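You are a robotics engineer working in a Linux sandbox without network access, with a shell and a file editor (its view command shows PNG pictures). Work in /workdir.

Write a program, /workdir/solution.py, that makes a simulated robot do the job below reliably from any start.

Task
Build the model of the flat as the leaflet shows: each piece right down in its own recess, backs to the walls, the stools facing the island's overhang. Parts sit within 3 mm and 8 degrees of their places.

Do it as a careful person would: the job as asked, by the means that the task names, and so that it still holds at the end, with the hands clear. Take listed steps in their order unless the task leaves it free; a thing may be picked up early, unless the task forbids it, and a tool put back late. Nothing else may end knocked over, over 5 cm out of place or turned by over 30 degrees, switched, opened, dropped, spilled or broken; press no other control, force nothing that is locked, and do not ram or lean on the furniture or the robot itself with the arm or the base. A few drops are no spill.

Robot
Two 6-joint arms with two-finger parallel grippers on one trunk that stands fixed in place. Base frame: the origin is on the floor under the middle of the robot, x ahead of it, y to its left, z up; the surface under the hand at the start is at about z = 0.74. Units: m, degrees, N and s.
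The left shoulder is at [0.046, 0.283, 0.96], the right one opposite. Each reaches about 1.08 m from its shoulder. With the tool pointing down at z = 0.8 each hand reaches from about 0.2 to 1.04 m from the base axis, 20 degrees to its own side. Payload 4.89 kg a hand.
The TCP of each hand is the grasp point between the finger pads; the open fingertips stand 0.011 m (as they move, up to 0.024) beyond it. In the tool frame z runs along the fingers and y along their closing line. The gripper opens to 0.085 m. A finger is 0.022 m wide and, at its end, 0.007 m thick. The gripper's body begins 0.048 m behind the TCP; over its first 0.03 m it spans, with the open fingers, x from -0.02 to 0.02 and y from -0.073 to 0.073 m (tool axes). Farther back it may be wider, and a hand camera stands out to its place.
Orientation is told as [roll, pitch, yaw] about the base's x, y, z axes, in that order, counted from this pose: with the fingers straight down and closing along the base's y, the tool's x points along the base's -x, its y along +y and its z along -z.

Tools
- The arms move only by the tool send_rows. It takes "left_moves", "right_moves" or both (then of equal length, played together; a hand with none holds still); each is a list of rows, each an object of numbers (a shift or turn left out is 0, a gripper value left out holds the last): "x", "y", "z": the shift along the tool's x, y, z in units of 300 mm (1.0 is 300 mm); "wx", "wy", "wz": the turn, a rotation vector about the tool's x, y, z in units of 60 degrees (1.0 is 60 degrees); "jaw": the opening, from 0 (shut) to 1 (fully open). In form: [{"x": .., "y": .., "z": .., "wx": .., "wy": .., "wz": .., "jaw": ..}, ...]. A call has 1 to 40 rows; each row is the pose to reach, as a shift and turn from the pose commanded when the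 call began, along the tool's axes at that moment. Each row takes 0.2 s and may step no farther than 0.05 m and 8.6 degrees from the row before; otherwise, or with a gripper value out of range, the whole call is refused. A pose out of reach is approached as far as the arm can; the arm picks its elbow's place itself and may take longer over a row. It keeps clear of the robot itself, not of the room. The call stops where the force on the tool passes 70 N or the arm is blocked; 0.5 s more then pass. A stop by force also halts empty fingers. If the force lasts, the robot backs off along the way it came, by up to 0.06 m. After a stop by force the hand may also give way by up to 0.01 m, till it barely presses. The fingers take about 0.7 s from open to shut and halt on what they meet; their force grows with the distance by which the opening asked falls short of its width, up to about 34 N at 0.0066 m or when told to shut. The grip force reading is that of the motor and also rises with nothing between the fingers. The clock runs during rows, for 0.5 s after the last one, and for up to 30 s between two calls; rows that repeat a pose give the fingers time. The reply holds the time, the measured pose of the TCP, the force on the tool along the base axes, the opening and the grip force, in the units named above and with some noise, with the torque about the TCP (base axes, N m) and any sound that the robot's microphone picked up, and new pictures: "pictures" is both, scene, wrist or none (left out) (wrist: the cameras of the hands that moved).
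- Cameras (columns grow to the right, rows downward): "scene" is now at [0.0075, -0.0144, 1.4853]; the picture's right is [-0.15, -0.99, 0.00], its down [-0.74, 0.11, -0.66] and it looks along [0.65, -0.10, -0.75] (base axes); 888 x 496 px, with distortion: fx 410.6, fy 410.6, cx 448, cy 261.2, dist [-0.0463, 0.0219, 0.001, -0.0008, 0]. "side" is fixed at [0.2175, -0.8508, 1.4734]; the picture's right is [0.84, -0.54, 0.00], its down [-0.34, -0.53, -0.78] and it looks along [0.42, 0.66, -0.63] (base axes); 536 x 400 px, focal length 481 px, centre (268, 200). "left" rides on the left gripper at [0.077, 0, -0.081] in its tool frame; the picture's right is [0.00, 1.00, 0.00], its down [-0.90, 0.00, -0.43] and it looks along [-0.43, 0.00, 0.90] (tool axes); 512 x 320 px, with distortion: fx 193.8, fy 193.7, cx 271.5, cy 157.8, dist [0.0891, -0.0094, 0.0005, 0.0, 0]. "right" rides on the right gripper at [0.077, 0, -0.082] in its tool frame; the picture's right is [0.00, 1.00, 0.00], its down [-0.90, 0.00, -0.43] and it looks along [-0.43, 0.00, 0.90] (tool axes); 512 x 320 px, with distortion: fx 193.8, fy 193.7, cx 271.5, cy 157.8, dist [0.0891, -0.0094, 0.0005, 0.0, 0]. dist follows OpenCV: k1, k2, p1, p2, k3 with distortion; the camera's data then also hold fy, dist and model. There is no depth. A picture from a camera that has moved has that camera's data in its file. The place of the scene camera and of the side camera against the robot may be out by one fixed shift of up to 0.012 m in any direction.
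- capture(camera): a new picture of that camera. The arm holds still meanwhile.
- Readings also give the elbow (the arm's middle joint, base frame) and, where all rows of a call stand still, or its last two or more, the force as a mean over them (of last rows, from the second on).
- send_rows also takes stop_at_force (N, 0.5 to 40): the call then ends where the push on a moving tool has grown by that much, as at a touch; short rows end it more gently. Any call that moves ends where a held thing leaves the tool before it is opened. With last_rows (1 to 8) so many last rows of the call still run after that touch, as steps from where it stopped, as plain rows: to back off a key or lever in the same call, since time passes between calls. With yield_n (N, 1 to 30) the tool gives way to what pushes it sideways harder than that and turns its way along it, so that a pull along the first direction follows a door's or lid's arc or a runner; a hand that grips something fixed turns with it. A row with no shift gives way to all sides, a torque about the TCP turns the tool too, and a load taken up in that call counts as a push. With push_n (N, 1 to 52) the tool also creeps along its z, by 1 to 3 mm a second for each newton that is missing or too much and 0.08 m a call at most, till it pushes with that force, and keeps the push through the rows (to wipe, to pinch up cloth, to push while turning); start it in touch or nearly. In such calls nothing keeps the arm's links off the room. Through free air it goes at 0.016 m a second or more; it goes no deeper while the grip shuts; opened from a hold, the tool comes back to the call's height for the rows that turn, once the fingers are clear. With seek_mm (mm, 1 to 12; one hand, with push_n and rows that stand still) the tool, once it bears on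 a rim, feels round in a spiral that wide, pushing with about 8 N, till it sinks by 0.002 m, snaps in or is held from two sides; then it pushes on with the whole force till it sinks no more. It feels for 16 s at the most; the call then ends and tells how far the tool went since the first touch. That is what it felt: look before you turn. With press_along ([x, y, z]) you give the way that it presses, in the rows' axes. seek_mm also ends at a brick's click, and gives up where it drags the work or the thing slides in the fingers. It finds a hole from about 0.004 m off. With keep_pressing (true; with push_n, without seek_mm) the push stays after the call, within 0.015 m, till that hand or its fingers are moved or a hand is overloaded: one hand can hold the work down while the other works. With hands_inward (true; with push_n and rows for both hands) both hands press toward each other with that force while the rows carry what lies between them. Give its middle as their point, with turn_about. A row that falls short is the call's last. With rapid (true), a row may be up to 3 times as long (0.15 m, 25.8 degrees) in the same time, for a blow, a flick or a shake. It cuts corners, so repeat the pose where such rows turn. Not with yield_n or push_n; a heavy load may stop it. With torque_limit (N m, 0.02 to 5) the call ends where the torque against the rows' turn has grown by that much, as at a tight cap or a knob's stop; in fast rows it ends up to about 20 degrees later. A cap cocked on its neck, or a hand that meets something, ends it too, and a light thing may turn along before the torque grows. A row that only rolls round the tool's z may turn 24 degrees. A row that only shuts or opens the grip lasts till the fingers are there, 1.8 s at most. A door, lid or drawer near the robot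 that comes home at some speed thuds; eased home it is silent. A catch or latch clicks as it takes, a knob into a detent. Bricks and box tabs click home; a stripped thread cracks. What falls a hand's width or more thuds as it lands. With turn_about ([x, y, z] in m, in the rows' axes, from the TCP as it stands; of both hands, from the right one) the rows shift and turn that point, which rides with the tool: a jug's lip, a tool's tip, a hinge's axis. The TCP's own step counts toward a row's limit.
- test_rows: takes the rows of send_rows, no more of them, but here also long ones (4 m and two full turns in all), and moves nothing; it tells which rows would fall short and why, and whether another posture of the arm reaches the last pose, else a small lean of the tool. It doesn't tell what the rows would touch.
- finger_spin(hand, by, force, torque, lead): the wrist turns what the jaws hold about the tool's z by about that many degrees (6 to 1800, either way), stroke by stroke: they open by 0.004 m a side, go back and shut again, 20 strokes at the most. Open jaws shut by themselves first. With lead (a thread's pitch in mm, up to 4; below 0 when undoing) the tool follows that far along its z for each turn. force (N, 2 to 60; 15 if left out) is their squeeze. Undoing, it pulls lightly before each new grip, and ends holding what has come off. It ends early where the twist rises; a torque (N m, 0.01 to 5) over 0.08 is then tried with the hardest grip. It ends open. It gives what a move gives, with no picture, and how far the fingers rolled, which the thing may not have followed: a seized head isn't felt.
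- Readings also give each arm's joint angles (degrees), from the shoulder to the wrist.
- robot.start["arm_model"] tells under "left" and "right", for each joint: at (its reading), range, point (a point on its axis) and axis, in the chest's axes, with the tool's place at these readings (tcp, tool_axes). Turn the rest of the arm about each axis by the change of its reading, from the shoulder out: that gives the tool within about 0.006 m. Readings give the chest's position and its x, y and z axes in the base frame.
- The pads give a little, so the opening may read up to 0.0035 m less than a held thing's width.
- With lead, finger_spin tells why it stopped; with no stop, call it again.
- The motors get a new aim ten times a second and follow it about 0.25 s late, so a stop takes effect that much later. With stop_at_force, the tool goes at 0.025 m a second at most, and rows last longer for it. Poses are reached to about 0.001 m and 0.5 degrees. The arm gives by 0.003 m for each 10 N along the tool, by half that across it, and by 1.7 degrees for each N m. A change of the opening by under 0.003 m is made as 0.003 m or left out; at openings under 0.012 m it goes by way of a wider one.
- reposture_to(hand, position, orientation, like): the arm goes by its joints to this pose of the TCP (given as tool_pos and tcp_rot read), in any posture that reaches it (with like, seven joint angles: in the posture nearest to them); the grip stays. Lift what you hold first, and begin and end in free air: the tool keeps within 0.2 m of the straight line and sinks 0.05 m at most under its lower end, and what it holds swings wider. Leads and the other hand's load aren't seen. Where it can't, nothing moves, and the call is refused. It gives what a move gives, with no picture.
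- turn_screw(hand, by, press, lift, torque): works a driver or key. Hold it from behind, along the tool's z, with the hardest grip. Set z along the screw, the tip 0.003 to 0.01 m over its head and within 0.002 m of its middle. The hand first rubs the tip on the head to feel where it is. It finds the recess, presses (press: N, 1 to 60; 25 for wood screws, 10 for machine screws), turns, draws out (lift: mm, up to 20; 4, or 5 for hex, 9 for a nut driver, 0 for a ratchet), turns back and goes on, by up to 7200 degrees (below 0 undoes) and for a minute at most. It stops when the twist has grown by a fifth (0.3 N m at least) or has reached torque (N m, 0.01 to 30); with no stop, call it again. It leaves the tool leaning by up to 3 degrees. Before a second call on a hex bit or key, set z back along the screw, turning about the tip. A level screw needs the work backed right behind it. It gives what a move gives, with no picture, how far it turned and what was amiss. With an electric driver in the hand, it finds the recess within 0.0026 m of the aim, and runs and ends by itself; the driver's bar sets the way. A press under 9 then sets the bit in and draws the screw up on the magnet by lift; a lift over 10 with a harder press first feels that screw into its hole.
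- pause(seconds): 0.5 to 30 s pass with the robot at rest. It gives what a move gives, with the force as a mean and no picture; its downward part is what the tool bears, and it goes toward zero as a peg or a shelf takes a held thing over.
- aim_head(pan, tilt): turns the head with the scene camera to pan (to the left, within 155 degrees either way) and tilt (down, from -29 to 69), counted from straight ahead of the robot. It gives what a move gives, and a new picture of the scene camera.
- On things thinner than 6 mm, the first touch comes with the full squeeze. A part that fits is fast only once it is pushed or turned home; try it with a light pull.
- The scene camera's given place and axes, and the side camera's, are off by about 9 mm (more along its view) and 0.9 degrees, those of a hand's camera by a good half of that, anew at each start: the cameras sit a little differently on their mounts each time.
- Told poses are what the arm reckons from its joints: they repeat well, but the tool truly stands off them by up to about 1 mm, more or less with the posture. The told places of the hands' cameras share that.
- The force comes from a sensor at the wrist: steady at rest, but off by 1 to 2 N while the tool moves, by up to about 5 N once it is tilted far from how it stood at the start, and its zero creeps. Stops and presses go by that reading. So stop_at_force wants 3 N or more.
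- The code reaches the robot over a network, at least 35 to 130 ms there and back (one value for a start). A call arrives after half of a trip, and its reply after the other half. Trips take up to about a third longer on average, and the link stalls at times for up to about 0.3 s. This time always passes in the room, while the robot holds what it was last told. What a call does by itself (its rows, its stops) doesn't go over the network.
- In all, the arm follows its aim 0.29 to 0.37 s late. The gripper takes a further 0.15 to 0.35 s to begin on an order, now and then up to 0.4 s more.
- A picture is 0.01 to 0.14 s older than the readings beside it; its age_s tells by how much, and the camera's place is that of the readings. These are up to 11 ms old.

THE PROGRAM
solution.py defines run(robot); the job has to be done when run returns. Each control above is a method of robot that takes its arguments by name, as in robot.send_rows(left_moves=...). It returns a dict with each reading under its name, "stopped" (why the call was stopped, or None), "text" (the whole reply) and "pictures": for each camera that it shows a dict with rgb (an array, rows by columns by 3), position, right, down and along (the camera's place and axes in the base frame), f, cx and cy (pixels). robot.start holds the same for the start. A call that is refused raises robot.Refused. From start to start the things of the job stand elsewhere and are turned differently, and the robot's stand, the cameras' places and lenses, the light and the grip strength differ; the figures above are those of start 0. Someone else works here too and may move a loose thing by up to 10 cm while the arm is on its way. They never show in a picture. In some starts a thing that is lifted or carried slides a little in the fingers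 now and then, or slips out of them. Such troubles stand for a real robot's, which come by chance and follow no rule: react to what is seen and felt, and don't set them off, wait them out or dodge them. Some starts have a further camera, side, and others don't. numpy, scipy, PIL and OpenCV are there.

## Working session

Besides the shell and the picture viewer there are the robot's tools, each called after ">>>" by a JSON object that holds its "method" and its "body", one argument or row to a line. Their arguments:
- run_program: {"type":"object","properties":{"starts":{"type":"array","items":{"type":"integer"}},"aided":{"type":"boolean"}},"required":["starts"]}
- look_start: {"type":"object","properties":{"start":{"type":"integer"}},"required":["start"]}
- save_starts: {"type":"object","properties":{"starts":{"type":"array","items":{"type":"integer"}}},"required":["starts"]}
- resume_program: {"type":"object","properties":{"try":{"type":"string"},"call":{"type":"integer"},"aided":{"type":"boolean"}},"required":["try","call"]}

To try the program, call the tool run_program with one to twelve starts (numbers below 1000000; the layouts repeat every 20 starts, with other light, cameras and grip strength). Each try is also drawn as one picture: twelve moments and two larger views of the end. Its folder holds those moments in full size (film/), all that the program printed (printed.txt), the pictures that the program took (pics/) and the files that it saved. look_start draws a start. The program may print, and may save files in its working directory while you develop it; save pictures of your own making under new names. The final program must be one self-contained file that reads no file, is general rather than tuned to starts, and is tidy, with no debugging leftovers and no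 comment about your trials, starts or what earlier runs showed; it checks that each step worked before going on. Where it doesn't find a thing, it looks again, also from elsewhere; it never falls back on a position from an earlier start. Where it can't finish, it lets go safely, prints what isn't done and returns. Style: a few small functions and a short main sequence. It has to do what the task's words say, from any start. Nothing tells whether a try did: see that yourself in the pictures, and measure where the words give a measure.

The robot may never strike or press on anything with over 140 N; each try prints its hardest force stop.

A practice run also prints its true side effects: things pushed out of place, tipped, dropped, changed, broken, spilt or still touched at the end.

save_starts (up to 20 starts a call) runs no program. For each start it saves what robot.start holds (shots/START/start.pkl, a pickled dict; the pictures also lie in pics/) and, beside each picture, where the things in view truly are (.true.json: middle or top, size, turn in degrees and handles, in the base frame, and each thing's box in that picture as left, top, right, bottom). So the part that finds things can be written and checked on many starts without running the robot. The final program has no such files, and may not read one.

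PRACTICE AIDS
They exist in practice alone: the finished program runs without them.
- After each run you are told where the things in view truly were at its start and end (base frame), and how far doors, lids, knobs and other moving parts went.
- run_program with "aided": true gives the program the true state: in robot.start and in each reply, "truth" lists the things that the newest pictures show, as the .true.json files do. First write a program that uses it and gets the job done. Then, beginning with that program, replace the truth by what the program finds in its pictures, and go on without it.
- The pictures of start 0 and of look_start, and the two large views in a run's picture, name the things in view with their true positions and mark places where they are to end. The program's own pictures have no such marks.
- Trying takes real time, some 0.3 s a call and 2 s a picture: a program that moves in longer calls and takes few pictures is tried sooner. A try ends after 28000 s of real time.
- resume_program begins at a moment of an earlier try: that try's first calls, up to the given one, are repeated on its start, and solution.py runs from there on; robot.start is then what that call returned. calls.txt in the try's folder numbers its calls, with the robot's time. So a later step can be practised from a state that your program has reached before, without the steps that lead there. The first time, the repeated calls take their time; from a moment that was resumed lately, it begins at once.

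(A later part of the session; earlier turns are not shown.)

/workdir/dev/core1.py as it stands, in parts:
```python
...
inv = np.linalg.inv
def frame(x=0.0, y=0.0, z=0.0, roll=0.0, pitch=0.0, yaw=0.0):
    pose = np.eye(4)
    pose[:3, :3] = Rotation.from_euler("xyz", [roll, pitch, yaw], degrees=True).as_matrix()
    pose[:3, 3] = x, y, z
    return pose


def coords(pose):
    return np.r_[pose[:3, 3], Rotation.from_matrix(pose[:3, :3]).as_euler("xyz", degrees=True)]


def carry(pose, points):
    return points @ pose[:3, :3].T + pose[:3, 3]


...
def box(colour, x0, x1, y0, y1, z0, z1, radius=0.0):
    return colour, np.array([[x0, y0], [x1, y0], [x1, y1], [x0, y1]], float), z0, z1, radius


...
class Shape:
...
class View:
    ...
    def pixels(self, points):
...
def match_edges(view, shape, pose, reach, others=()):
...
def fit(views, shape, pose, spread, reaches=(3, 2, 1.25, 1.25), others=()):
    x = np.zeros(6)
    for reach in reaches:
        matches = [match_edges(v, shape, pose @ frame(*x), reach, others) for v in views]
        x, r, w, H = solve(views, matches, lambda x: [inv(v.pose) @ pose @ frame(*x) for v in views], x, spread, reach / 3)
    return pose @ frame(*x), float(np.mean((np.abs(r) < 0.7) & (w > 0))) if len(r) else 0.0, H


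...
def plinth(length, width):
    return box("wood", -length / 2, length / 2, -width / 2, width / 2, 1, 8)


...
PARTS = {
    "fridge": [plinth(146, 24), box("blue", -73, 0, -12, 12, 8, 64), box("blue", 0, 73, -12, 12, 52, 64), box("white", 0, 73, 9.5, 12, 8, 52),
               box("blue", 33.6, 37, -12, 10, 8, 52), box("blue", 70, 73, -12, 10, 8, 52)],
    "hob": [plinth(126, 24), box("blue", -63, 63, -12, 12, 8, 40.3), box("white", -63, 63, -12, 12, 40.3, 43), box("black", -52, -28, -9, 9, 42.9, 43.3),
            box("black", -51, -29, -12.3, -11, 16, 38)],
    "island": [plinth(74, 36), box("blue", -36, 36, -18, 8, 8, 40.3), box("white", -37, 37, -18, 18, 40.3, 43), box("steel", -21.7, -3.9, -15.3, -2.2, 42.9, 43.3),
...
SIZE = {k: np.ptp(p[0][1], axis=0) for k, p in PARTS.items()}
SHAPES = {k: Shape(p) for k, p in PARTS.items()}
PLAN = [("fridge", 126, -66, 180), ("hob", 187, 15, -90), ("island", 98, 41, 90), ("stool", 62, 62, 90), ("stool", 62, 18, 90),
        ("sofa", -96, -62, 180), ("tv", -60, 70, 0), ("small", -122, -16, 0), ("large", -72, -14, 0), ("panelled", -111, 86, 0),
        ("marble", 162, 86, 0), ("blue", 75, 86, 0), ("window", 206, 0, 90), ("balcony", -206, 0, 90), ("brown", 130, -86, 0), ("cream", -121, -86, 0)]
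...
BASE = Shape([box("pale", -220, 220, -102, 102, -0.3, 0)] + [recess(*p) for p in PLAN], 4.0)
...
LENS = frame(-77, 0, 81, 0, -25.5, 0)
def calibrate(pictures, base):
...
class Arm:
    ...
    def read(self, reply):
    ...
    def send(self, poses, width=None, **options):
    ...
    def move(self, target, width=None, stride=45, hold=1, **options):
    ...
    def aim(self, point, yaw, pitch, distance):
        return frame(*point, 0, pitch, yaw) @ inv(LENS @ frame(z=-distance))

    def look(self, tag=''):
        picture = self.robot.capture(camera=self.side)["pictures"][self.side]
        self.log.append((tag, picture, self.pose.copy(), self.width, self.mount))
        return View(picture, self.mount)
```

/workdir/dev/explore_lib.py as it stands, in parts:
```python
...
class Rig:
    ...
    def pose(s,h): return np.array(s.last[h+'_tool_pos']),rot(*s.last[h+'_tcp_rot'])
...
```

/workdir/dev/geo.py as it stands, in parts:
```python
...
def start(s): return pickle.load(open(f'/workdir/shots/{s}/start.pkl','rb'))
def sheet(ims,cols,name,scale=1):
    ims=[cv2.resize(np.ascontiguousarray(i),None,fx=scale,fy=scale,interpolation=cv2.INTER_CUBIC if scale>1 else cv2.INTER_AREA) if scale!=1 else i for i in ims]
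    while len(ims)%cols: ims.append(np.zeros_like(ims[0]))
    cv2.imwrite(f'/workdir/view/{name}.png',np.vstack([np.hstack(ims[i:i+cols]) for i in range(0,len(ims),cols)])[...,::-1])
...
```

>>> {"method": "run_program", "body": {
  "starts": [0],
  "aided": true
}}

```text
start 0: the program ran to its end; ended at 51 s after 40 calls; force stops 1, the hardest at 70 N; side effects: none; picture: runs/009_start0/film.png
truly, at the start (base frame, m): model base middle [0.665, -0.151, 0.751], turned -87.0 degrees; model hob unit middle [0.433, -0.194, 0.761], turned -102.0 degrees; model fridge unit middle [0.503, -0.416, 0.772], turned 103.0 degrees; model island middle [0.502, -0.19, 0.768], turned -89.0 degrees; model stool middle [0.494, -0.108, 0.762], turned 66.0 degrees; model stool middle [0.435, 0.032, 0.762], turned 142.0 degrees; model tv unit middle [0.467, 0.14, 0.761], turned -79.0 degrees; model sofa middle [0.533, 0.196, 0.758], turned 79.0 degrees; large model table middle [0.437, -0.053, 0.752], turned 134.0 degrees; small model table middle [0.518, -0.034, 0.754], turned -132.0 degrees; model balcony wall middle [0.749, 0.221, 0.792], turned -108.0 degrees; model window wall middle [0.752, -0.534, 0.792], turned -67.0 degrees; panelled model wall middle [0.797, 0.205, 0.792], turned -108.0 degrees; blue model wall middle [0.654, 0.252, 0.792], turned -108.0 degrees; marble model wall middle [0.706, -0.553, 0.792], turned -67.0 degrees; cream model wall middle [0.702, 0.236, 0.792], turned -108.0 degrees
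truly, at the end (base frame, m): model base middle [0.665, -0.151, 0.751], turned -87.0 degrees; model hob unit middle [0.687, -0.337, 0.779], turned -178.0 degrees; model fridge unit middle [0.503, -0.416, 0.772], turned 103.0 degrees; model island middle [0.502, -0.19, 0.768], turned -89.0 degrees; model stool middle [0.494, -0.108, 0.762], turned 66.0 degrees; model stool middle [0.435, 0.032, 0.762], turned 142.0 degrees; model tv unit middle [0.467, 0.14, 0.761], turned -79.0 degrees; model sofa middle [0.533, 0.196, 0.758], turned 79.0 degrees; large model table middle [0.437, -0.053, 0.752], turned 134.0 degrees; small model table middle [0.518, -0.034, 0.754], turned -132.0 degrees; model balcony wall middle [0.749, 0.221, 0.792], turned -108.0 degrees; model window wall middle [0.752, -0.534, 0.792], turned -67.0 degrees; panelled model wall middle [0.797, 0.205, 0.792], turned -108.0 degrees; blue model wall middle [0.654, 0.252, 0.792], turned -108.0 degrees; marble model wall middle [0.706, -0.553, 0.792], turned -67.0 degrees; cream model wall middle [0.702, 0.236, 0.792], turned -108.0 degrees
[ 732.8 -150.8  946.6    0.3   35.5    0.3]
[ 728.8 -159.1  922.    -0.2   40.7   18.2]
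[ 722.8 -131.2  877.7   -0.1   50.6  -50.3]
[ 741.7 -140.5  880.2   -0.1   54.8  -27.2]
cal [ 0.42 -2.46 -9.02  0.22  0.55  0.49 -0.87 -0.69  0.56  0.    0.   -0.59] 0.93 0.152
[ 664.26 -150.16  762.56    0.      0.    -87.59]
[ 431.74 -193.6   740.43    0.     -0.02 -102.46] 0.9298245614035088
[ 431.5 -194.2  784.2    0.    -0.1   77.7]
[ 431.5 -194.2  784.4   -0.1   -0.1   77.7] 24.1 [-0.2 -0.1  0.1] ['left_mean force: [-0.1, 0.19, 0.26]', 'right_mean force: [-0.32, -0.2, 0.0]', "right joints allow a turn about the tool's z of: [240.0, -110.0]"]
[ 432.3 -193.4  904.2    0.     0.    77.6] 24.1 [ 0.   0.  -1.9]
[  0.56  -0.03 -43.97  -0.1   -0.12 179.84] [  0.82   1.13 -44.29   0.4    0.11 179.88] 0.9490909090909091
[ 479.4   28.  1125.4   -0.1  -38.8  -90.1]
[ 523.2  -20.  1030.3   -2.4  -39.2  -90.5]
[ 517.7  -17.6 1019.8   -0.9  -39.8  -60.9]
[515.6 -10.1 993.9   0.8 -59.3 -59.6]
piece in recess frame [ 1.64 -1.04  5.48 -0.06  0.14 -0.12] 0.9454545454545454 0.78099173553719 [-0.08  0.02  5.97  0.   -0.22 -0.07]
down [-0.1   0.02 -0.53  0.   -0.32 -0.07] [-0.2  0.1  0.2] [-0.01 -0.01  0.  ] ["right joints allow a turn about the tool's z of: [180.0, -160.0]", 'stops so far: 1, the hardest at 70 N', "stopped in row 6 (right hand): the force on the tool changed by as much as was asked; the commanded pose now lies on the row's line, as far along as the tool got"]
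down [ 0.08  0.12 -0.63  0.   -0.42 -0.07] [ 0.  -0.5  0.9] [0.06 0.13 0.02] ["right joints allow a turn about the tool's z of: [180.0, -160.0]", 'stops so far: 1, the hardest at 70 N', "stopped in row 4 (right hand): the force on the tool changed by as much as was asked; the commanded pose now lies on the row's line, as far along as the tool got"]
down [ 0.08  0.22 -0.73  0.   -0.42 -0.07] [-0.2 -1.1  0.6] [0.12 0.07 0.02] ["right joints allow a turn about the tool's z of: [180.0, -160.0]", 'stops so far: 1, the hardest at 70 N', "stopped in row 3 (right hand): the force on the tool changed by as much as was asked; the commanded pose now lies on the row's line, as far along as the tool got"]
```

```bash
cd /workdir; cat runs/009_start0/calls.txt | cut -c1-200; cd dev; python - <<'EOF'
import pickle,geo
L=pickle.load(open('../runs/009_start0/log.pkl','rb'))
print([l[0] for l in L])
geo.sheet([l[1]['rgb'][::-1,::-1] for l in L[4:]],3,'a')
EOF
```

```text
1 2.4 s send_rows
2 2.5 s capture
3 3.8 s send_rows
4 3.9 s capture
5 6.9 s send_rows
6 7.0 s capture
7 8.6 s send_rows
8 8.7 s capture
9 13.2 s send_rows
10 13.3 s capture
11 15.5 s send_rows
12 15.6 s capture
13 17.9 s send_rows
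14 18.0 s capture
15 19.8 s send_rows
16 19.9 s capture
17 23.1 s send_rows
18 26.5 s send_rows
19 28.7 s send_rows
20 28.8 s capture
21 30.5 s send_rows
22 30.6 s capture
23 32.5 s send_rows
24 32.6 s capture
25 34.6 s send_rows
26 34.7 s capture
27 37.5 s send_rows
28 40.5 s send_rows
29 40.5 s capture
30 42.1 s send_rows
31 42.2 s capture
32 44.1 s send_rows
33 44.3 s capture
34 45.6 s send_rows
35 45.8 s capture
36 47.0 s send_rows
37 47.1 s capture
38 49.5 s send_rows
39 51.3 s send_rows
40 51.4 s capture
['base', 'base', 'base', 'base', 'pre', 'open', 'shut', 'held', 'above', 'above2', 'down', 'down', 'down', 'after', 'under', 'under', 'under', 'under']
```

View /workdir/view/a.png

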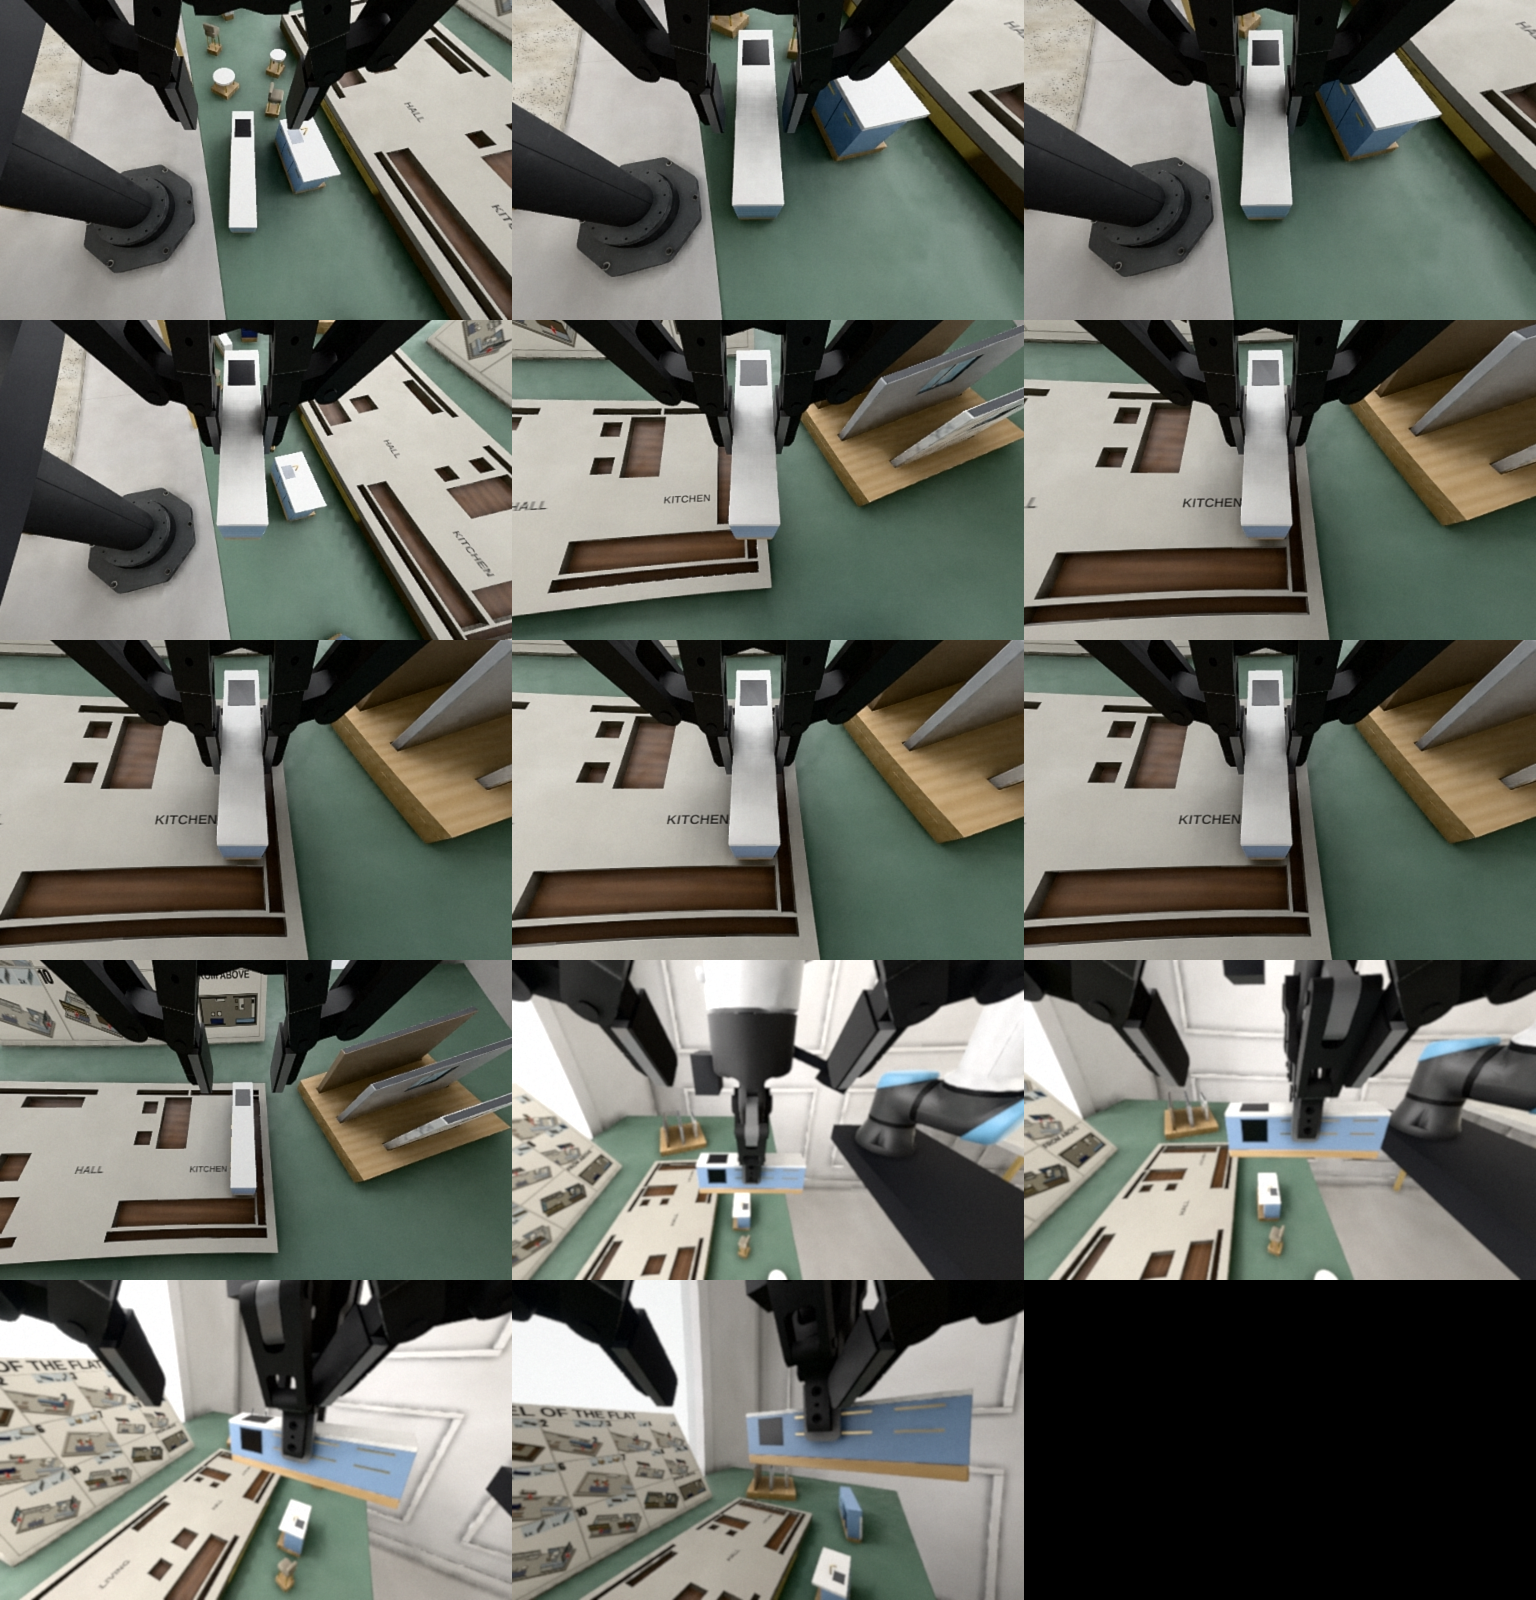

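```bash
cd /workdir/dev; python - <<'EOF'
import pickle,geo
L=pickle.load(open('../runs/009_start0/log.pkl','rb'))
a=L[-1][1]['rgb'][::-1,::-1];b=L[-2][1]['rgb'][::-1,::-1];c=L[-3][1]['rgb'][::-1,::-1];d=L[-4][1]['rgb'][::-1,::-1]
geo.sheet([a[140:230,390:490],a[130:220,220:320],b[160:250,340:440],c[130:220,190:290],c[130:220,290:390],L[10][1]['rgb'][::-1,::-1][170:260,190:290]],3,'a',5)
geo.sheet([d[0:250,150:330],c[0:250,190:370]],2,'b',4)
EOF
```

```text
(no output)
```

View /workdir/view/a.png

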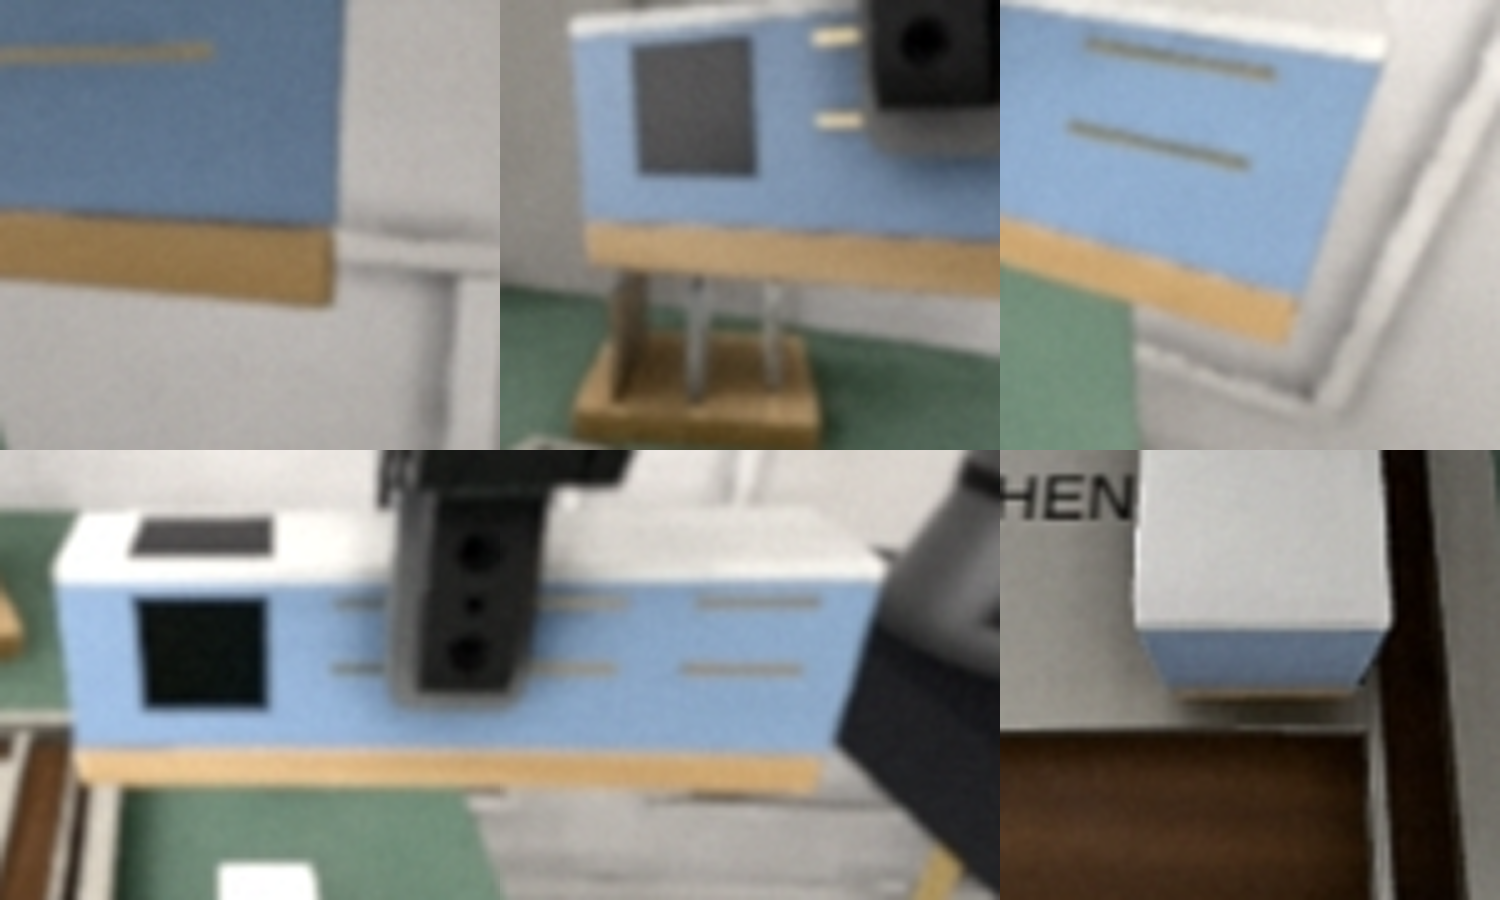

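View /workdir/view/b.png

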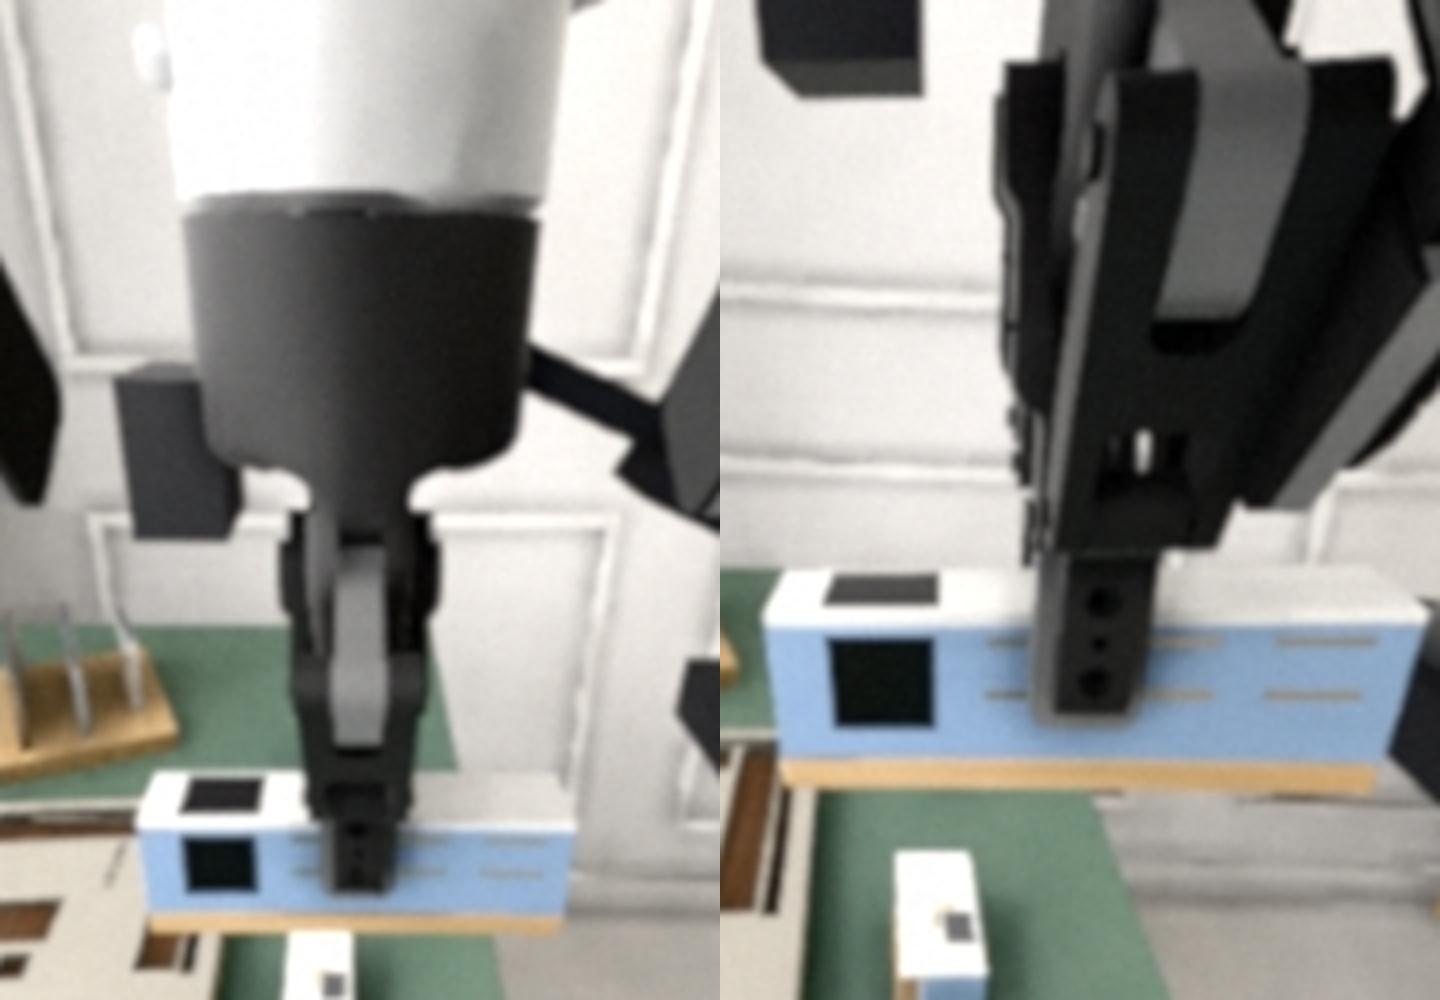

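```bash
cd /workdir; python - <<'EOF'
s=open('dev/core1.py').read()
s=s.replace("return frame(*point, 0, pitch, yaw) @ inv(LENS @ frame(z=-distance))","return frame(*point, 0, pitch, yaw) @ frame(*-(LENS @ frame(z=-distance))[:3, 3])")
s=s.replace('-width / 2, width / 2, 1, 8)','-width / 2, width / 2, 0, 8)')
open('dev/core1.py','w').write(s)
open('dev/exp1.py','w').write('''
import pickle,time
np.set_printoptions(suppress=True,linewidth=200,precision=2)
def extra(arm): return [l for l in arm.reply['text'].split('\\n') if l.split(':')[0] not in arm.robot.start and 'joints allow' not in l and 'mean force' not in l]
NAME={'fridge':'model fridge unit','hob':'model hob unit','island':'model island','stool':'model stool','sofa':'model sofa','tv':'model tv unit','large':'large model table','small':'small model table','panelled':'panelled model wall','blue':'blue model wall','marble':'marble model wall','window':'model window wall','balcony':'model balcony wall','cream':'cream model wall','base':'model base'}
def tp(robot,kind):
    t=[t for t in robot.start['truth'] if t['name']==NAME[kind]][0]
    return frame(t['centre'][0]*1000,t['centre'][1]*1000,t['foot_top_z'][kind=='base']*1000,0,0,t['yaw'])
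def calib(A,base):
    pics=[];home=A.pose.copy();s=1 if A.side=='left' else -1
    for off,yaw,pitch,d in [((0,0,0),0,0,300),((-20,0,0),-80*s,15,260),((0,0,0),0,-15,230),((-20,0,0),80*s,10,260)]:
        A.move(A.aim(base[:3,3]+off,yaw,pitch,d),hold=2);A.look('base');pics.append(A.log[-1][1]);print(A.at,extra(A))
    A.mount,base=calibrate(pics,base);print(coords(base));return base
def pick(A,kind,P,tip,turn):
    top=max(p[3] for p in PARTS[kind])
    A.move(frame(*A.at[:2],1000,*A.at[3:]),hold=0)
    A.move(P@frame(-30*np.cos(np.radians(turn)),0,top+80,0,0,turn),85,hold=2);v=A.look('pre')
    P,q,H=fit([v],SHAPES[kind],P,[5,5,.3,.1 if top<70 else 2,.1,5]);print(kind,coords(P),q)
    A.move(P@frame(0,0,top+40,0,0,turn),SIZE[kind][1]+14,hold=0)
    A.move(P@frame(0,0,tip+24,0,0,turn),stride=20,hold=2);A.look('open')
    A.move(A.pose,0,hold=5);A.look('shut');print(A.at,A.width,A.force,extra(A))
    G=inv(A.pose)@P
    A.move(frame(z=120)@A.pose,hold=2);v=A.look('held');print(A.at,A.width,A.force)
    G2,q,H=fit([v],SHAPES[kind],A.pose@G,[2,2,.3,.3,1,.5]);G2=inv(A.pose)@G2;print(coords(G),coords(G2),q)
    return G2
''')
EOF
cat dev/core1.py dev/exp1.py > solution.py; cat >> solution.py <<'EOF'
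def run(robot):
    R,L=Arm(robot,'right'),Arm(robot,'left')
    base=calib(R,tp(robot,'base'))
    for kind,tip,turn,i in [('hob',20,180,1),('stool',20,90,3),('window',60,0,12)]:
        G=pick(R,kind,tp(robot,kind),tip,turn)
        S=base@frame(PLAN[i][1],PLAN[i][2],0,0,0,PLAN[i][3])
        R.move(frame(z=90)@S@inv(G),hold=0)
        for dx,dy,dyaw in [(0,0,0),(1,0,0),(0,1,0),(-1.2,-1.2,0),(0,0,0.5),(0,0,0)]:
            R.move(S@frame(dx,dy,6,0,0,dyaw)@inv(G),hold=1)
            R.move(S@frame(dx,dy,2,0,0,dyaw)@inv(G),hold=1);v=R.look('above')
            P2,q,H=fit([v],SHAPES[kind],R.pose@G,[2,2,.3,.3,1,.5]);B2,q2,H=fit([v],BASE,base,[2,2,.1,.01,.01,1],others=[(SHAPES[kind],P2)])
            print((dx,dy,dyaw),'seen',coords(inv(B2@inv(base)@S)@P2),'kin',coords(inv(S)@R.pose@G),'base',coords(inv(base)@B2)[[0,1,5]])
            t=R.reply['time']
            R.send([R.pose]*2,push_n=10,seek_mm=3);print('   seek',coords(inv(S)@R.pose@G),R.force,R.torque,round(R.reply['time']-t,1),extra(R));R.look('down')
            if (dx,dy,dyaw)==(0,0,0) and 'done' in locals() and done==kind: break
            done=kind
            R.move(frame(z=14)@R.pose,stride=7,hold=0)
        R.move(R.pose,SIZE[kind][1]+10,hold=4)
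        R.move(frame(z=100)@R.pose,hold=2);R.look('after')
    pickle.dump(R.log+L.log,open('log.pkl','wb'))
EOF
```

```text
(no output)
```

>>> {"method": "run_program", "body": {
  "starts": [0],
  "aided": true
}}

```text
start 0: the program ran to its end; ended at 429 s after 155 calls; force stops 0; side effects: none; picture: runs/010_start0/film.png
truly, at the start (base frame, m): model base middle [0.665, -0.151, 0.751], turned -87.0 degrees; model hob unit middle [0.433, -0.194, 0.761], turned -102.0 degrees; model fridge unit middle [0.503, -0.416, 0.772], turned 103.0 degrees; model island middle [0.502, -0.19, 0.768], turned -89.0 degrees; model stool middle [0.494, -0.108, 0.762], turned 66.0 degrees; model stool middle [0.435, 0.032, 0.762], turned 142.0 degrees; model tv unit middle [0.467, 0.14, 0.761], turned -79.0 degrees; model sofa middle [0.533, 0.196, 0.758], turned 79.0 degrees; large model table middle [0.437, -0.053, 0.752], turned 134.0 degrees; small model table middle [0.518, -0.034, 0.754], turned -132.0 degrees; model balcony wall middle [0.749, 0.221, 0.792], turned -108.0 degrees; model window wall middle [0.752, -0.534, 0.792], turned -67.0 degrees; panelled model wall middle [0.797, 0.205, 0.792], turned -108.0 degrees; blue model wall middle [0.654, 0.252, 0.792], turned -108.0 degrees; marble model wall middle [0.706, -0.553, 0.792], turned -67.0 degrees; cream model wall middle [0.702, 0.236, 0.792], turned -108.0 degrees
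truly, at the end (base frame, m): model base middle [0.661, -0.15, 0.751], turned -85.0 degrees; model hob unit middle [0.693, -0.334, 0.783], turned -177.0 degrees; model fridge unit middle [0.503, -0.416, 0.772], turned 103.0 degrees; model island middle [0.502, -0.19, 0.768], turned -89.0 degrees; model stool middle [0.732, -0.212, 0.784], turned 1.0 degrees; model stool middle [0.435, 0.032, 0.762], turned 142.0 degrees; model tv unit middle [0.467, 0.14, 0.761], turned -79.0 degrees; model sofa middle [0.533, 0.196, 0.758], turned 79.0 degrees; large model table middle [0.437, -0.053, 0.752], turned 134.0 degrees; small model table middle [0.518, -0.034, 0.754], turned -132.0 degrees; model balcony wall middle [0.749, 0.221, 0.792], turned -108.0 degrees; model window wall middle [0.675, -0.358, 0.802], turned 3.0 degrees; panelled model wall middle [0.797, 0.205, 0.792], turned -108.0 degrees; blue model wall middle [0.654, 0.252, 0.792], turned -108.0 degrees; marble model wall middle [0.706, -0.553, 0.792], turned -67.0 degrees; cream model wall middle [0.702, 0.236, 0.792], turned -108.0 degrees
[-0.1  -0.37  2.35 -0.11 -0.07  0.43] base [-1.82 -1.34  0.46]
   seek [ 2.16  1.63 -0.55 -0.51 -0.26  0.13] [-1.9 -2.   9.1] [-0.05  0.04  0.  ] 17.8 ['the right tool went since the first touch: [0.0019, 0.0023, 0.0001]']
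(0, 0, 0) seen [-0.01 -4.31  1.56 -0.13 -0.35 -0.85] kin [-0.28 -0.06  1.55 -0.11 -0.07  0.33] base [-2.05 -2.35  1.22]
   seek [ 2.63 -0.32 -0.55 -0.01  0.03 -0.98] [0.3 0.6 6.1] [ 0.08 -0.06  0.01] 17.7 ['the right tool went since the first touch: [0.0031, -0.0003, 0.0001]']
window [ 752.34 -534.53  752.02   -0.13    0.01  -67.27] 0.8436213991769548
[ 752.7 -534.6  836.3   -0.1    0.   -67.4] 7.5 [ 0.  -0.3  0.4] []
[ 753.1 -534.9  956.7   -0.1    0.   -67.3] 7.5 [ 0.3 -0.6 -1.1]
[ -0.21  -0.16 -84.28  -0.03   0.01   0.13] [ -0.92  -0.32 -84.24   0.01   0.66  -0.05] 0.8189300411522634
(0, 0, 0) seen [-6.43  0.41  1.79  0.15  0.23 -2.93] kin [-0.69  0.53  1.77  0.21  0.16 -0.07] base [-1.13 -4.42  2.74]
   seek [ 0.5  -2.7  -0.83  0.21 -0.34 -0.17] [2.1 1.1 7.9] [ 0.1  -0.06  0.02] 17.8 ['the right tool went since the first touch: [-0.0002, -0.0034, -0.0007]']
(1, 0, 0) seen [-4.9  -0.63  1.9   0.    0.1  -3.16] kin [ 1.32 -0.43  1.77  0.01 -0.34 -0.37] base [-1.18 -4.49  2.78]
   seek [ 1.57 -2.68 -1.22 -0.09 -0.44  0.13] [ 2.2 -0.2  7.7] [-0.02 -0.06  0.07] 17.7 ['the right tool went since the first touch: [0.0, -0.0023, -0.0003]']
(0, 1, 0) seen [-5.2   0.8   2.29 -0.06 -0.04 -2.99] kin [ 0.5   0.99  2.17  0.01  0.06 -0.07] base [-1.39 -4.53  2.76]
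   seek [ 1.64 -2.05 -1.93  0.01 -0.34 -0.57] [1.2 1.5 7.2] [ 0.13 -0.26  0.  ] 17.7 ['the right tool went since the first touch: [0.0006, -0.0031, -0.0008]']
(-1.2, -1.2, 0) seen [-5.96 -2.01  1.91 -0.57 -0.57 -3.02] kin [-0.55 -1.68  1.88 -0.49 -0.24 -0.08] base [-1.54 -4.39  2.74]
   seek [ 0.58 -4.06 -2.22 -0.39 -0.54  0.52] [1.5 1.  6.2] [0.06 0.11 0.04] 17.7 ['the right tool went since the first touch: [0.0006, -0.0026, -0.0003]']
(0, 0, 0.5) seen [-5.2   0.12  1.92  0.17 -0.3  -2.49] kin [ 0.34  0.2   1.67  0.21 -0.14  0.43] base [-1.29 -4.5   2.77]
   seek [-1.92 -0.97 -7.08  0.4   1.96  2.43] [3.4 0.1 8.1] [ 0.06 -0.25  0.11] 17.8 ['the right tool went since the first touch: [0.0007, -0.0013, -0.0048]']
(0, 0, 0) seen [-4.4  -0.64  2.12 -0.04 -0.5  -2.89] kin [ 0.53 -0.4   1.97  0.01 -0.14 -0.07] base [-1.51 -4.29  2.75]
   seek [ 2.22 -2.81 -3.92 -0.09 -0.34  0.83] [ 2.  -0.3  7.2] [ 0.01 -0.2  -0.1 ] 17.7 ['the right tool went since the first touch: [0.0009, -0.0022, -0.0007]']
```

```bash
cd /workdir; cat runs/010_start0/printed.txt
```

```text
[ 612.7 -151.5  951.7    0.     0.     0. ] []
[ 646.3 -144.2  919.9    0.    15.2   79.8] []
[ 610.8 -151.2  878.7    0.3  -14.9    0.1] []
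[ 643.7 -143.6  919.1    0.1    9.9  -79.8] []
cal [ 0.78 -2.02 -8.81  0.27  0.4   0.29 -0.58 -0.36  0.19  0.    0.   -0.38] 0.93 0.134
[ 664.61 -150.44  762.19    0.      0.    -87.38]
hob [ 432.26 -193.01  740.07   -0.     -0.02 -102.36] 0.9965277777777778
[ 432.7 -191.8  784.3    0.1    0.1   77.3] 24.1 [ 0.  -0.6 -0.2] []
[ 432.1 -192.2  904.1    0.1    0.1   77.3] 24.1 [ 0.1 -0.7 -2.4]
[  -1.2     0.08  -44.24    0.1     0.08 -179.66] [  -1.15    1.26  -44.29    0.12    0.07 -179.93] 0.9097472924187726
(0, 0, 0) seen [ 0.66  1.05  1.63  0.35  0.22 -0.1 ] kin [-0.45  0.21  1.72  0.32  0.07 -0.05] base [-0.13  0.18 -0.02]
   seek [ 2.08 -1.2  -8.47  0.02 -0.13  1.55] [-2.3  6.4  4.5] [ 0.25 -0.02 -0.53] 18.7 ['the right tool went since the first touch: [-0.0028, 0.0009, -0.0003]']
(1, 0, 0) seen [ 1.72 -0.28  2.39 -0.03  0.27 -1.12] kin [ 0.42 -0.06  2.33  0.02 -0.03 -0.05] base [ 0.76 -1.7   0.39]
   seek [ 2.22  0.39 -8.36  0.02 -0.23  0.95] [-1.1 -0.4  0.8] [ 0.07 -0.09  0.  ] 3.5 ['the right tool went since the first touch: [-0.0012, -0.0001, -0.0074]', 'stopped in row 2 (right hand): it sank and bears again, or is held from two sides; the commanded pose is now the measured one']
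(0, 1, 0) seen [ 0.97  0.61  1.79 -0.02  0.68 -0.78] kin [0.22 0.54 1.53 0.02 0.27 0.05] base [ 0.46 -2.4   0.52]
   seek [-0.32  2.94 -8.73  0.22 -1.33  1.55] [ 0.4 -0.3 -0.4] [0.06 0.03 0.03] 13.9 ['the right tool went since the first touch: [0.0012, -0.0022, -0.0071]', 'stopped in row 2 (right hand): it sank and bears again, or is held from two sides; the commanded pose is now the measured one']
(-1.2, -1.2, 0) seen [-0.41 -3.62  1.73  0.13  1.77 -0.22] kin [-0.47 -1.35  1.52  0.12  0.27  0.05] base [ 2.61 -1.49  0.17]
   seek [-1.78  0.38 -0.97 -0.18  0.27  0.05] [ 1.7 -1.4  4.9] [0.18 0.15 0.05] 17.5 ['the right tool went since the first touch: [0.001, -0.0019, -0.0012]']
(0, 0, 0.5) seen [ 1.56 -2.21  2.5  -0.29 -0.34  0.57] kin [ 0.97 -0.7   2.14 -0.28 -0.23  0.55] base [ 1.91 -0.41 -0.14]
   seek [-2.66 -1.84 -8.89  0.42  1.17  2.55] [ 0.4 -0.5  0.5] [ 0.13 -0.05  0.02] 11.9 ['the right tool went since the first touch: [0.0021, 0.0019, -0.008]', 'stopped in row 2 (right hand): it sank and bears again, or is held from two sides; the commanded pose is now the measured one']
(0, 0, 0) seen [ 1.88  1.77  2.39 -0.39 -0.92 -0.96] kin [-0.02  0.16  2.15 -0.38 -0.33 -0.05] base [-1.01 -3.14  0.82]
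   seek [-2.21 -1.84 -1.08 -0.18  0.77 -1.35] [-2.8  0.2  7.9] [-0.01 -0.36  0.  ] 17.7 ['the right tool went since the first touch: [0.0018, 0.0021, -0.0008]']
stool [ 492.19 -107.37  739.99    0.      0.     65.63] 0.8723404255319149
[ 492.  -108.   784.2    0.     0.   155.3] 18.0 [-0.1 -0.1 -0.3] []
[ 492.4 -108.   903.6    0.     0.   155.3] 18.0 [-0.2 -0.1 -0.8]
[  0.09  -0.65 -44.21   0.     0.   -89.67] [  0.23   0.13 -44.27   0.09   0.23 -89.76] 0.6730769230769231
(0, 0, 0) seen [-0.21 -2.28  1.79 -0.35  0.3  -0.09] kin [-0.03 -0.51  1.85 -0.41  0.24 -0.28] base [-1.36 -0.7  -0.22]
   seek [ 1.2   3.3  -0.56 -0.21  0.04 -1.18] [-2.4 -0.6  6.4] [0.12 0.01 0.01] 17.7 ['the right tool went since the first touch: [0.0009, 0.0037, 0.0]']
(1, 0, 0) seen [ 1.04 -2.08  1.8   0.34 -0.04 -0.15] kin [ 1.73  0.46  1.85  0.29 -0.07 -0.08] base [-1.65 -0.63  0.07]
   seek [ 2.07 -2.91 -0.75  0.09 -0.57 -0.88] [2.4 0.2 7.4] [0.   0.01 0.02] 17.7 ['the right tool went since the first touch: [0.0003, -0.003, 0.0]']
(0, 1, 0) seen [-1.11 -0.98  1.81  0.21  0.42  0.07] kin [-0.13  1.46  1.85  0.19  0.33 -0.07] base [-1.62 -0.04 -0.15]
   seek [-1.51  5.48 -8.55  0.39  0.13  1.13] [-0.6  0.5  0.9] [-0.04 -0.11  0.  ] 11.4 ['the right tool went since the first touch: [-0.0021, 0.0039, -0.008]', 'stopped in row 2 (right hand): it sank and bears again, or is held from two sides; the commanded pose is now the measured one']
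(-1.2, -1.2, 0) seen [-0.75 -3.8   1.69  0.33 -0.74 -0.03] kin [-0.9  -0.81  1.75  0.29 -0.37  0.12] base [-1.66 -0.83  0.19]
   seek [-0.2  -3.85 -0.35  0.29 -0.67 -0.88] [2.  0.7 9.3] [-0.08  0.03  0.02] 17.7 ['the right tool went since the first touch: [0.0005, -0.0031, 0.0]']
(0, 0, 0.5) seen [-0.11 -3.76  2.33 -0.11 -0.19 -0.03] kin [-0.1  -0.37  2.35 -0.11 -0.07  0.43] base [-1.82 -1.34  0.46]
   seek [ 2.16  1.63 -0.55 -0.51 -0.26  0.13] [-1.9 -2.   9.1] [-0.05  0.04  0.  ] 17.8 ['the right tool went since the first touch: [0.0019, 0.0023, 0.0001]']
(0, 0, 0) seen [-0.01 -4.31  1.56 -0.13 -0.35 -0.85] kin [-0.28 -0.06  1.55 -0.11 -0.07  0.33] base [-2.05 -2.35  1.22]
   seek [ 2.63 -0.32 -0.55 -0.01  0.03 -0.98] [0.3 0.6 6.1] [ 0.08 -0.06  0.01] 17.7 ['the right tool went since the first touch: [0.0031, -0.0003, 0.0001]']
window [ 752.34 -534.53  752.02   -0.13    0.01  -67.27] 0.8436213991769548
[ 752.7 -534.6  836.3   -0.1    0.   -67.4] 7.5 [ 0.  -0.3  0.4] []
[ 753.1 -534.9  956.7   -0.1    0.   -67.3] 7.5 [ 0.3 -0.6 -1.1]
[ -0.21  -0.16 -84.28  -0.03   0.01   0.13] [ -0.92  -0.32 -84.24   0.01   0.66  -0.05] 0.8189300411522634
(0, 0, 0) seen [-6.43  0.41  1.79  0.15  0.23 -2.93] kin [-0.69  0.53  1.77  0.21  0.16 -0.07] base [-1.13 -4.42  2.74]
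   seek [ 0.5  -2.7  -0.83  0.21 -0.34 -0.17] [2.1 1.1 7.9] [ 0.1  -0.06  0.02] 17.8 ['the right tool went since the first touch: [-0.0002, -0.0034, -0.0007]']
(1, 0, 0) seen [-4.9  -0.63  1.9   0.    0.1  -3.16] kin [ 1.32 -0.43  1.77  0.01 -0.34 -0.37] base [-1.18 -4.49  2.78]
   seek [ 1.57 -2.68 -1.22 -0.09 -0.44  0.13] [ 2.2 -0.2  7.7] [-0.02 -0.06  0.07] 17.7 ['the right tool went since the first touch: [0.0, -0.0023, -0.0003]']
(0, 1, 0) seen [-5.2   0.8   2.29 -0.06 -0.04 -2.99] kin [ 0.5   0.99  2.17  0.01  0.06 -0.07] base [-1.39 -4.53  2.76]
   seek [ 1.64 -2.05 -1.93  0.01 -0.34 -0.57] [1.2 1.5 7.2] [ 0.13 -0.26  0.  ] 17.7 ['the right tool went since the first touch: [0.0006, -0.0031, -0.0008]']
(-1.2, -1.2, 0) seen [-5.96 -2.01  1.91 -0.57 -0.57 -3.02] kin [-0.55 -1.68  1.88 -0.49 -0.24 -0.08] base [-1.54 -4.39  2.74]
   seek [ 0.58 -4.06 -2.22 -0.39 -0.54  0.52] [1.5 1.  6.2] [0.06 0.11 0.04] 17.7 ['the right tool went since the first touch: [0.0006, -0.0026, -0.0003]']
(0, 0, 0.5) seen [-5.2   0.12  1.92  0.17 -0.3  -2.49] kin [ 0.34  0.2   1.67  0.21 -0.14  0.43] base [-1.29 -4.5   2.77]
   seek [-1.92 -0.97 -7.08  0.4   1.96  2.43] [3.4 0.1 8.1] [ 0.06 -0.25  0.11] 17.8 ['the right tool went since the first touch: [0.0007, -0.0013, -0.0048]']
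(0, 0, 0) seen [-4.4  -0.64  2.12 -0.04 -0.5  -2.89] kin [ 0.53 -0.4   1.97  0.01 -0.14 -0.07] base [-1.51 -4.29  2.75]
   seek [ 2.22 -2.81 -3.92 -0.09 -0.34  0.83] [ 2.  -0.3  7.2] [ 0.01 -0.2  -0.1 ] 17.7 ['the right tool went since the first touch: [0.0009, -0.0022, -0.0007]']
```

```bash
cd /workdir; cat >> dev/core1.py <<'EOF'


def tip_depth(width):
    return np.sqrt(57.15 ** 2 - (width / 2 - 5.3) ** 2) - 32.4


def hand_parts(width):
    gap, tip = width / 2, -tip_depth(width)
    parts = [box("black", -20, 20, -45, 45, 48, 80)]
    for y0, y1, x, z0, z1 in ((gap, gap + 8, 11, 0, 38), (gap + 6, gap + 14, 8, 2, 36), (gap + 1, gap + 30, 20, 37, 62), (gap / 2 + 6, gap / 2 + 48, 20, 55, 95)):
        parts += [box("black", -x, x, y0, y1, tip + z0, tip + z1), box("black", -x, x, -y1, -y0, tip + z0, tip + z1)]
    return parts
EOF
cd dev; cat > show.py <<'EOF'
from core1 import *
import pickle, geo
np.set_printoptions(suppress=True,linewidth=200,precision=2)
def overlay(v,items,s=3,crop=None):
    im=cv2.resize(v.rgb,None,fx=s,fy=s,interpolation=cv2.INTER_CUBIC).clip(0,255)
    im=((im/255)**0.7*255).astype('uint8')
    for shape,pose,others,col in items:
        local=inv(v.pose)@pose;m=match_edges(v,shape,pose,1.25,others)
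        for p,w in zip(v.pixels(carry(local,m[0])),m[3]):
            q=((p+0.5)*s-0.5).round().astype(int);cv2.circle(im,tuple(q),1,col if w>0 else (255,255,0),-1)
    im=im[::-1,::-1]
    if crop: im=im[crop[0]*s:crop[1]*s,crop[2]*s:crop[3]*s]
    return im
EOF
python - <<'EOF'
from show import *
L=pickle.load(open('../runs/010_start0/log.pkl','rb'))
G={'hob':frame(-1.15,1.26,-44.29,0.12,.07,-179.93),'stool':frame(.23,.13,-44.27,0,0,-89.76),'window':frame(-.92,-.32,-84.24,0,.66,0)}
ims=[];H=[i for i,l in enumerate(L) if l[0]=='held']
for k,i in zip(G,H):
  for j in (i-2,i):
    t,p,pose,w,m=L[j];v=View(p,m);hand=Shape(hand_parts(w))
    ims.append(overlay(v,[(hand,pose,(),(0,255,255))]+([(SHAPES[k],pose@G[k],[(hand,pose)],(255,0,0))] if j==i else []),3,(0,250,155,325)))
geo.sheet(ims[::2]+ims[1::2],3,'a')
EOF
```

```text
(no output)
```

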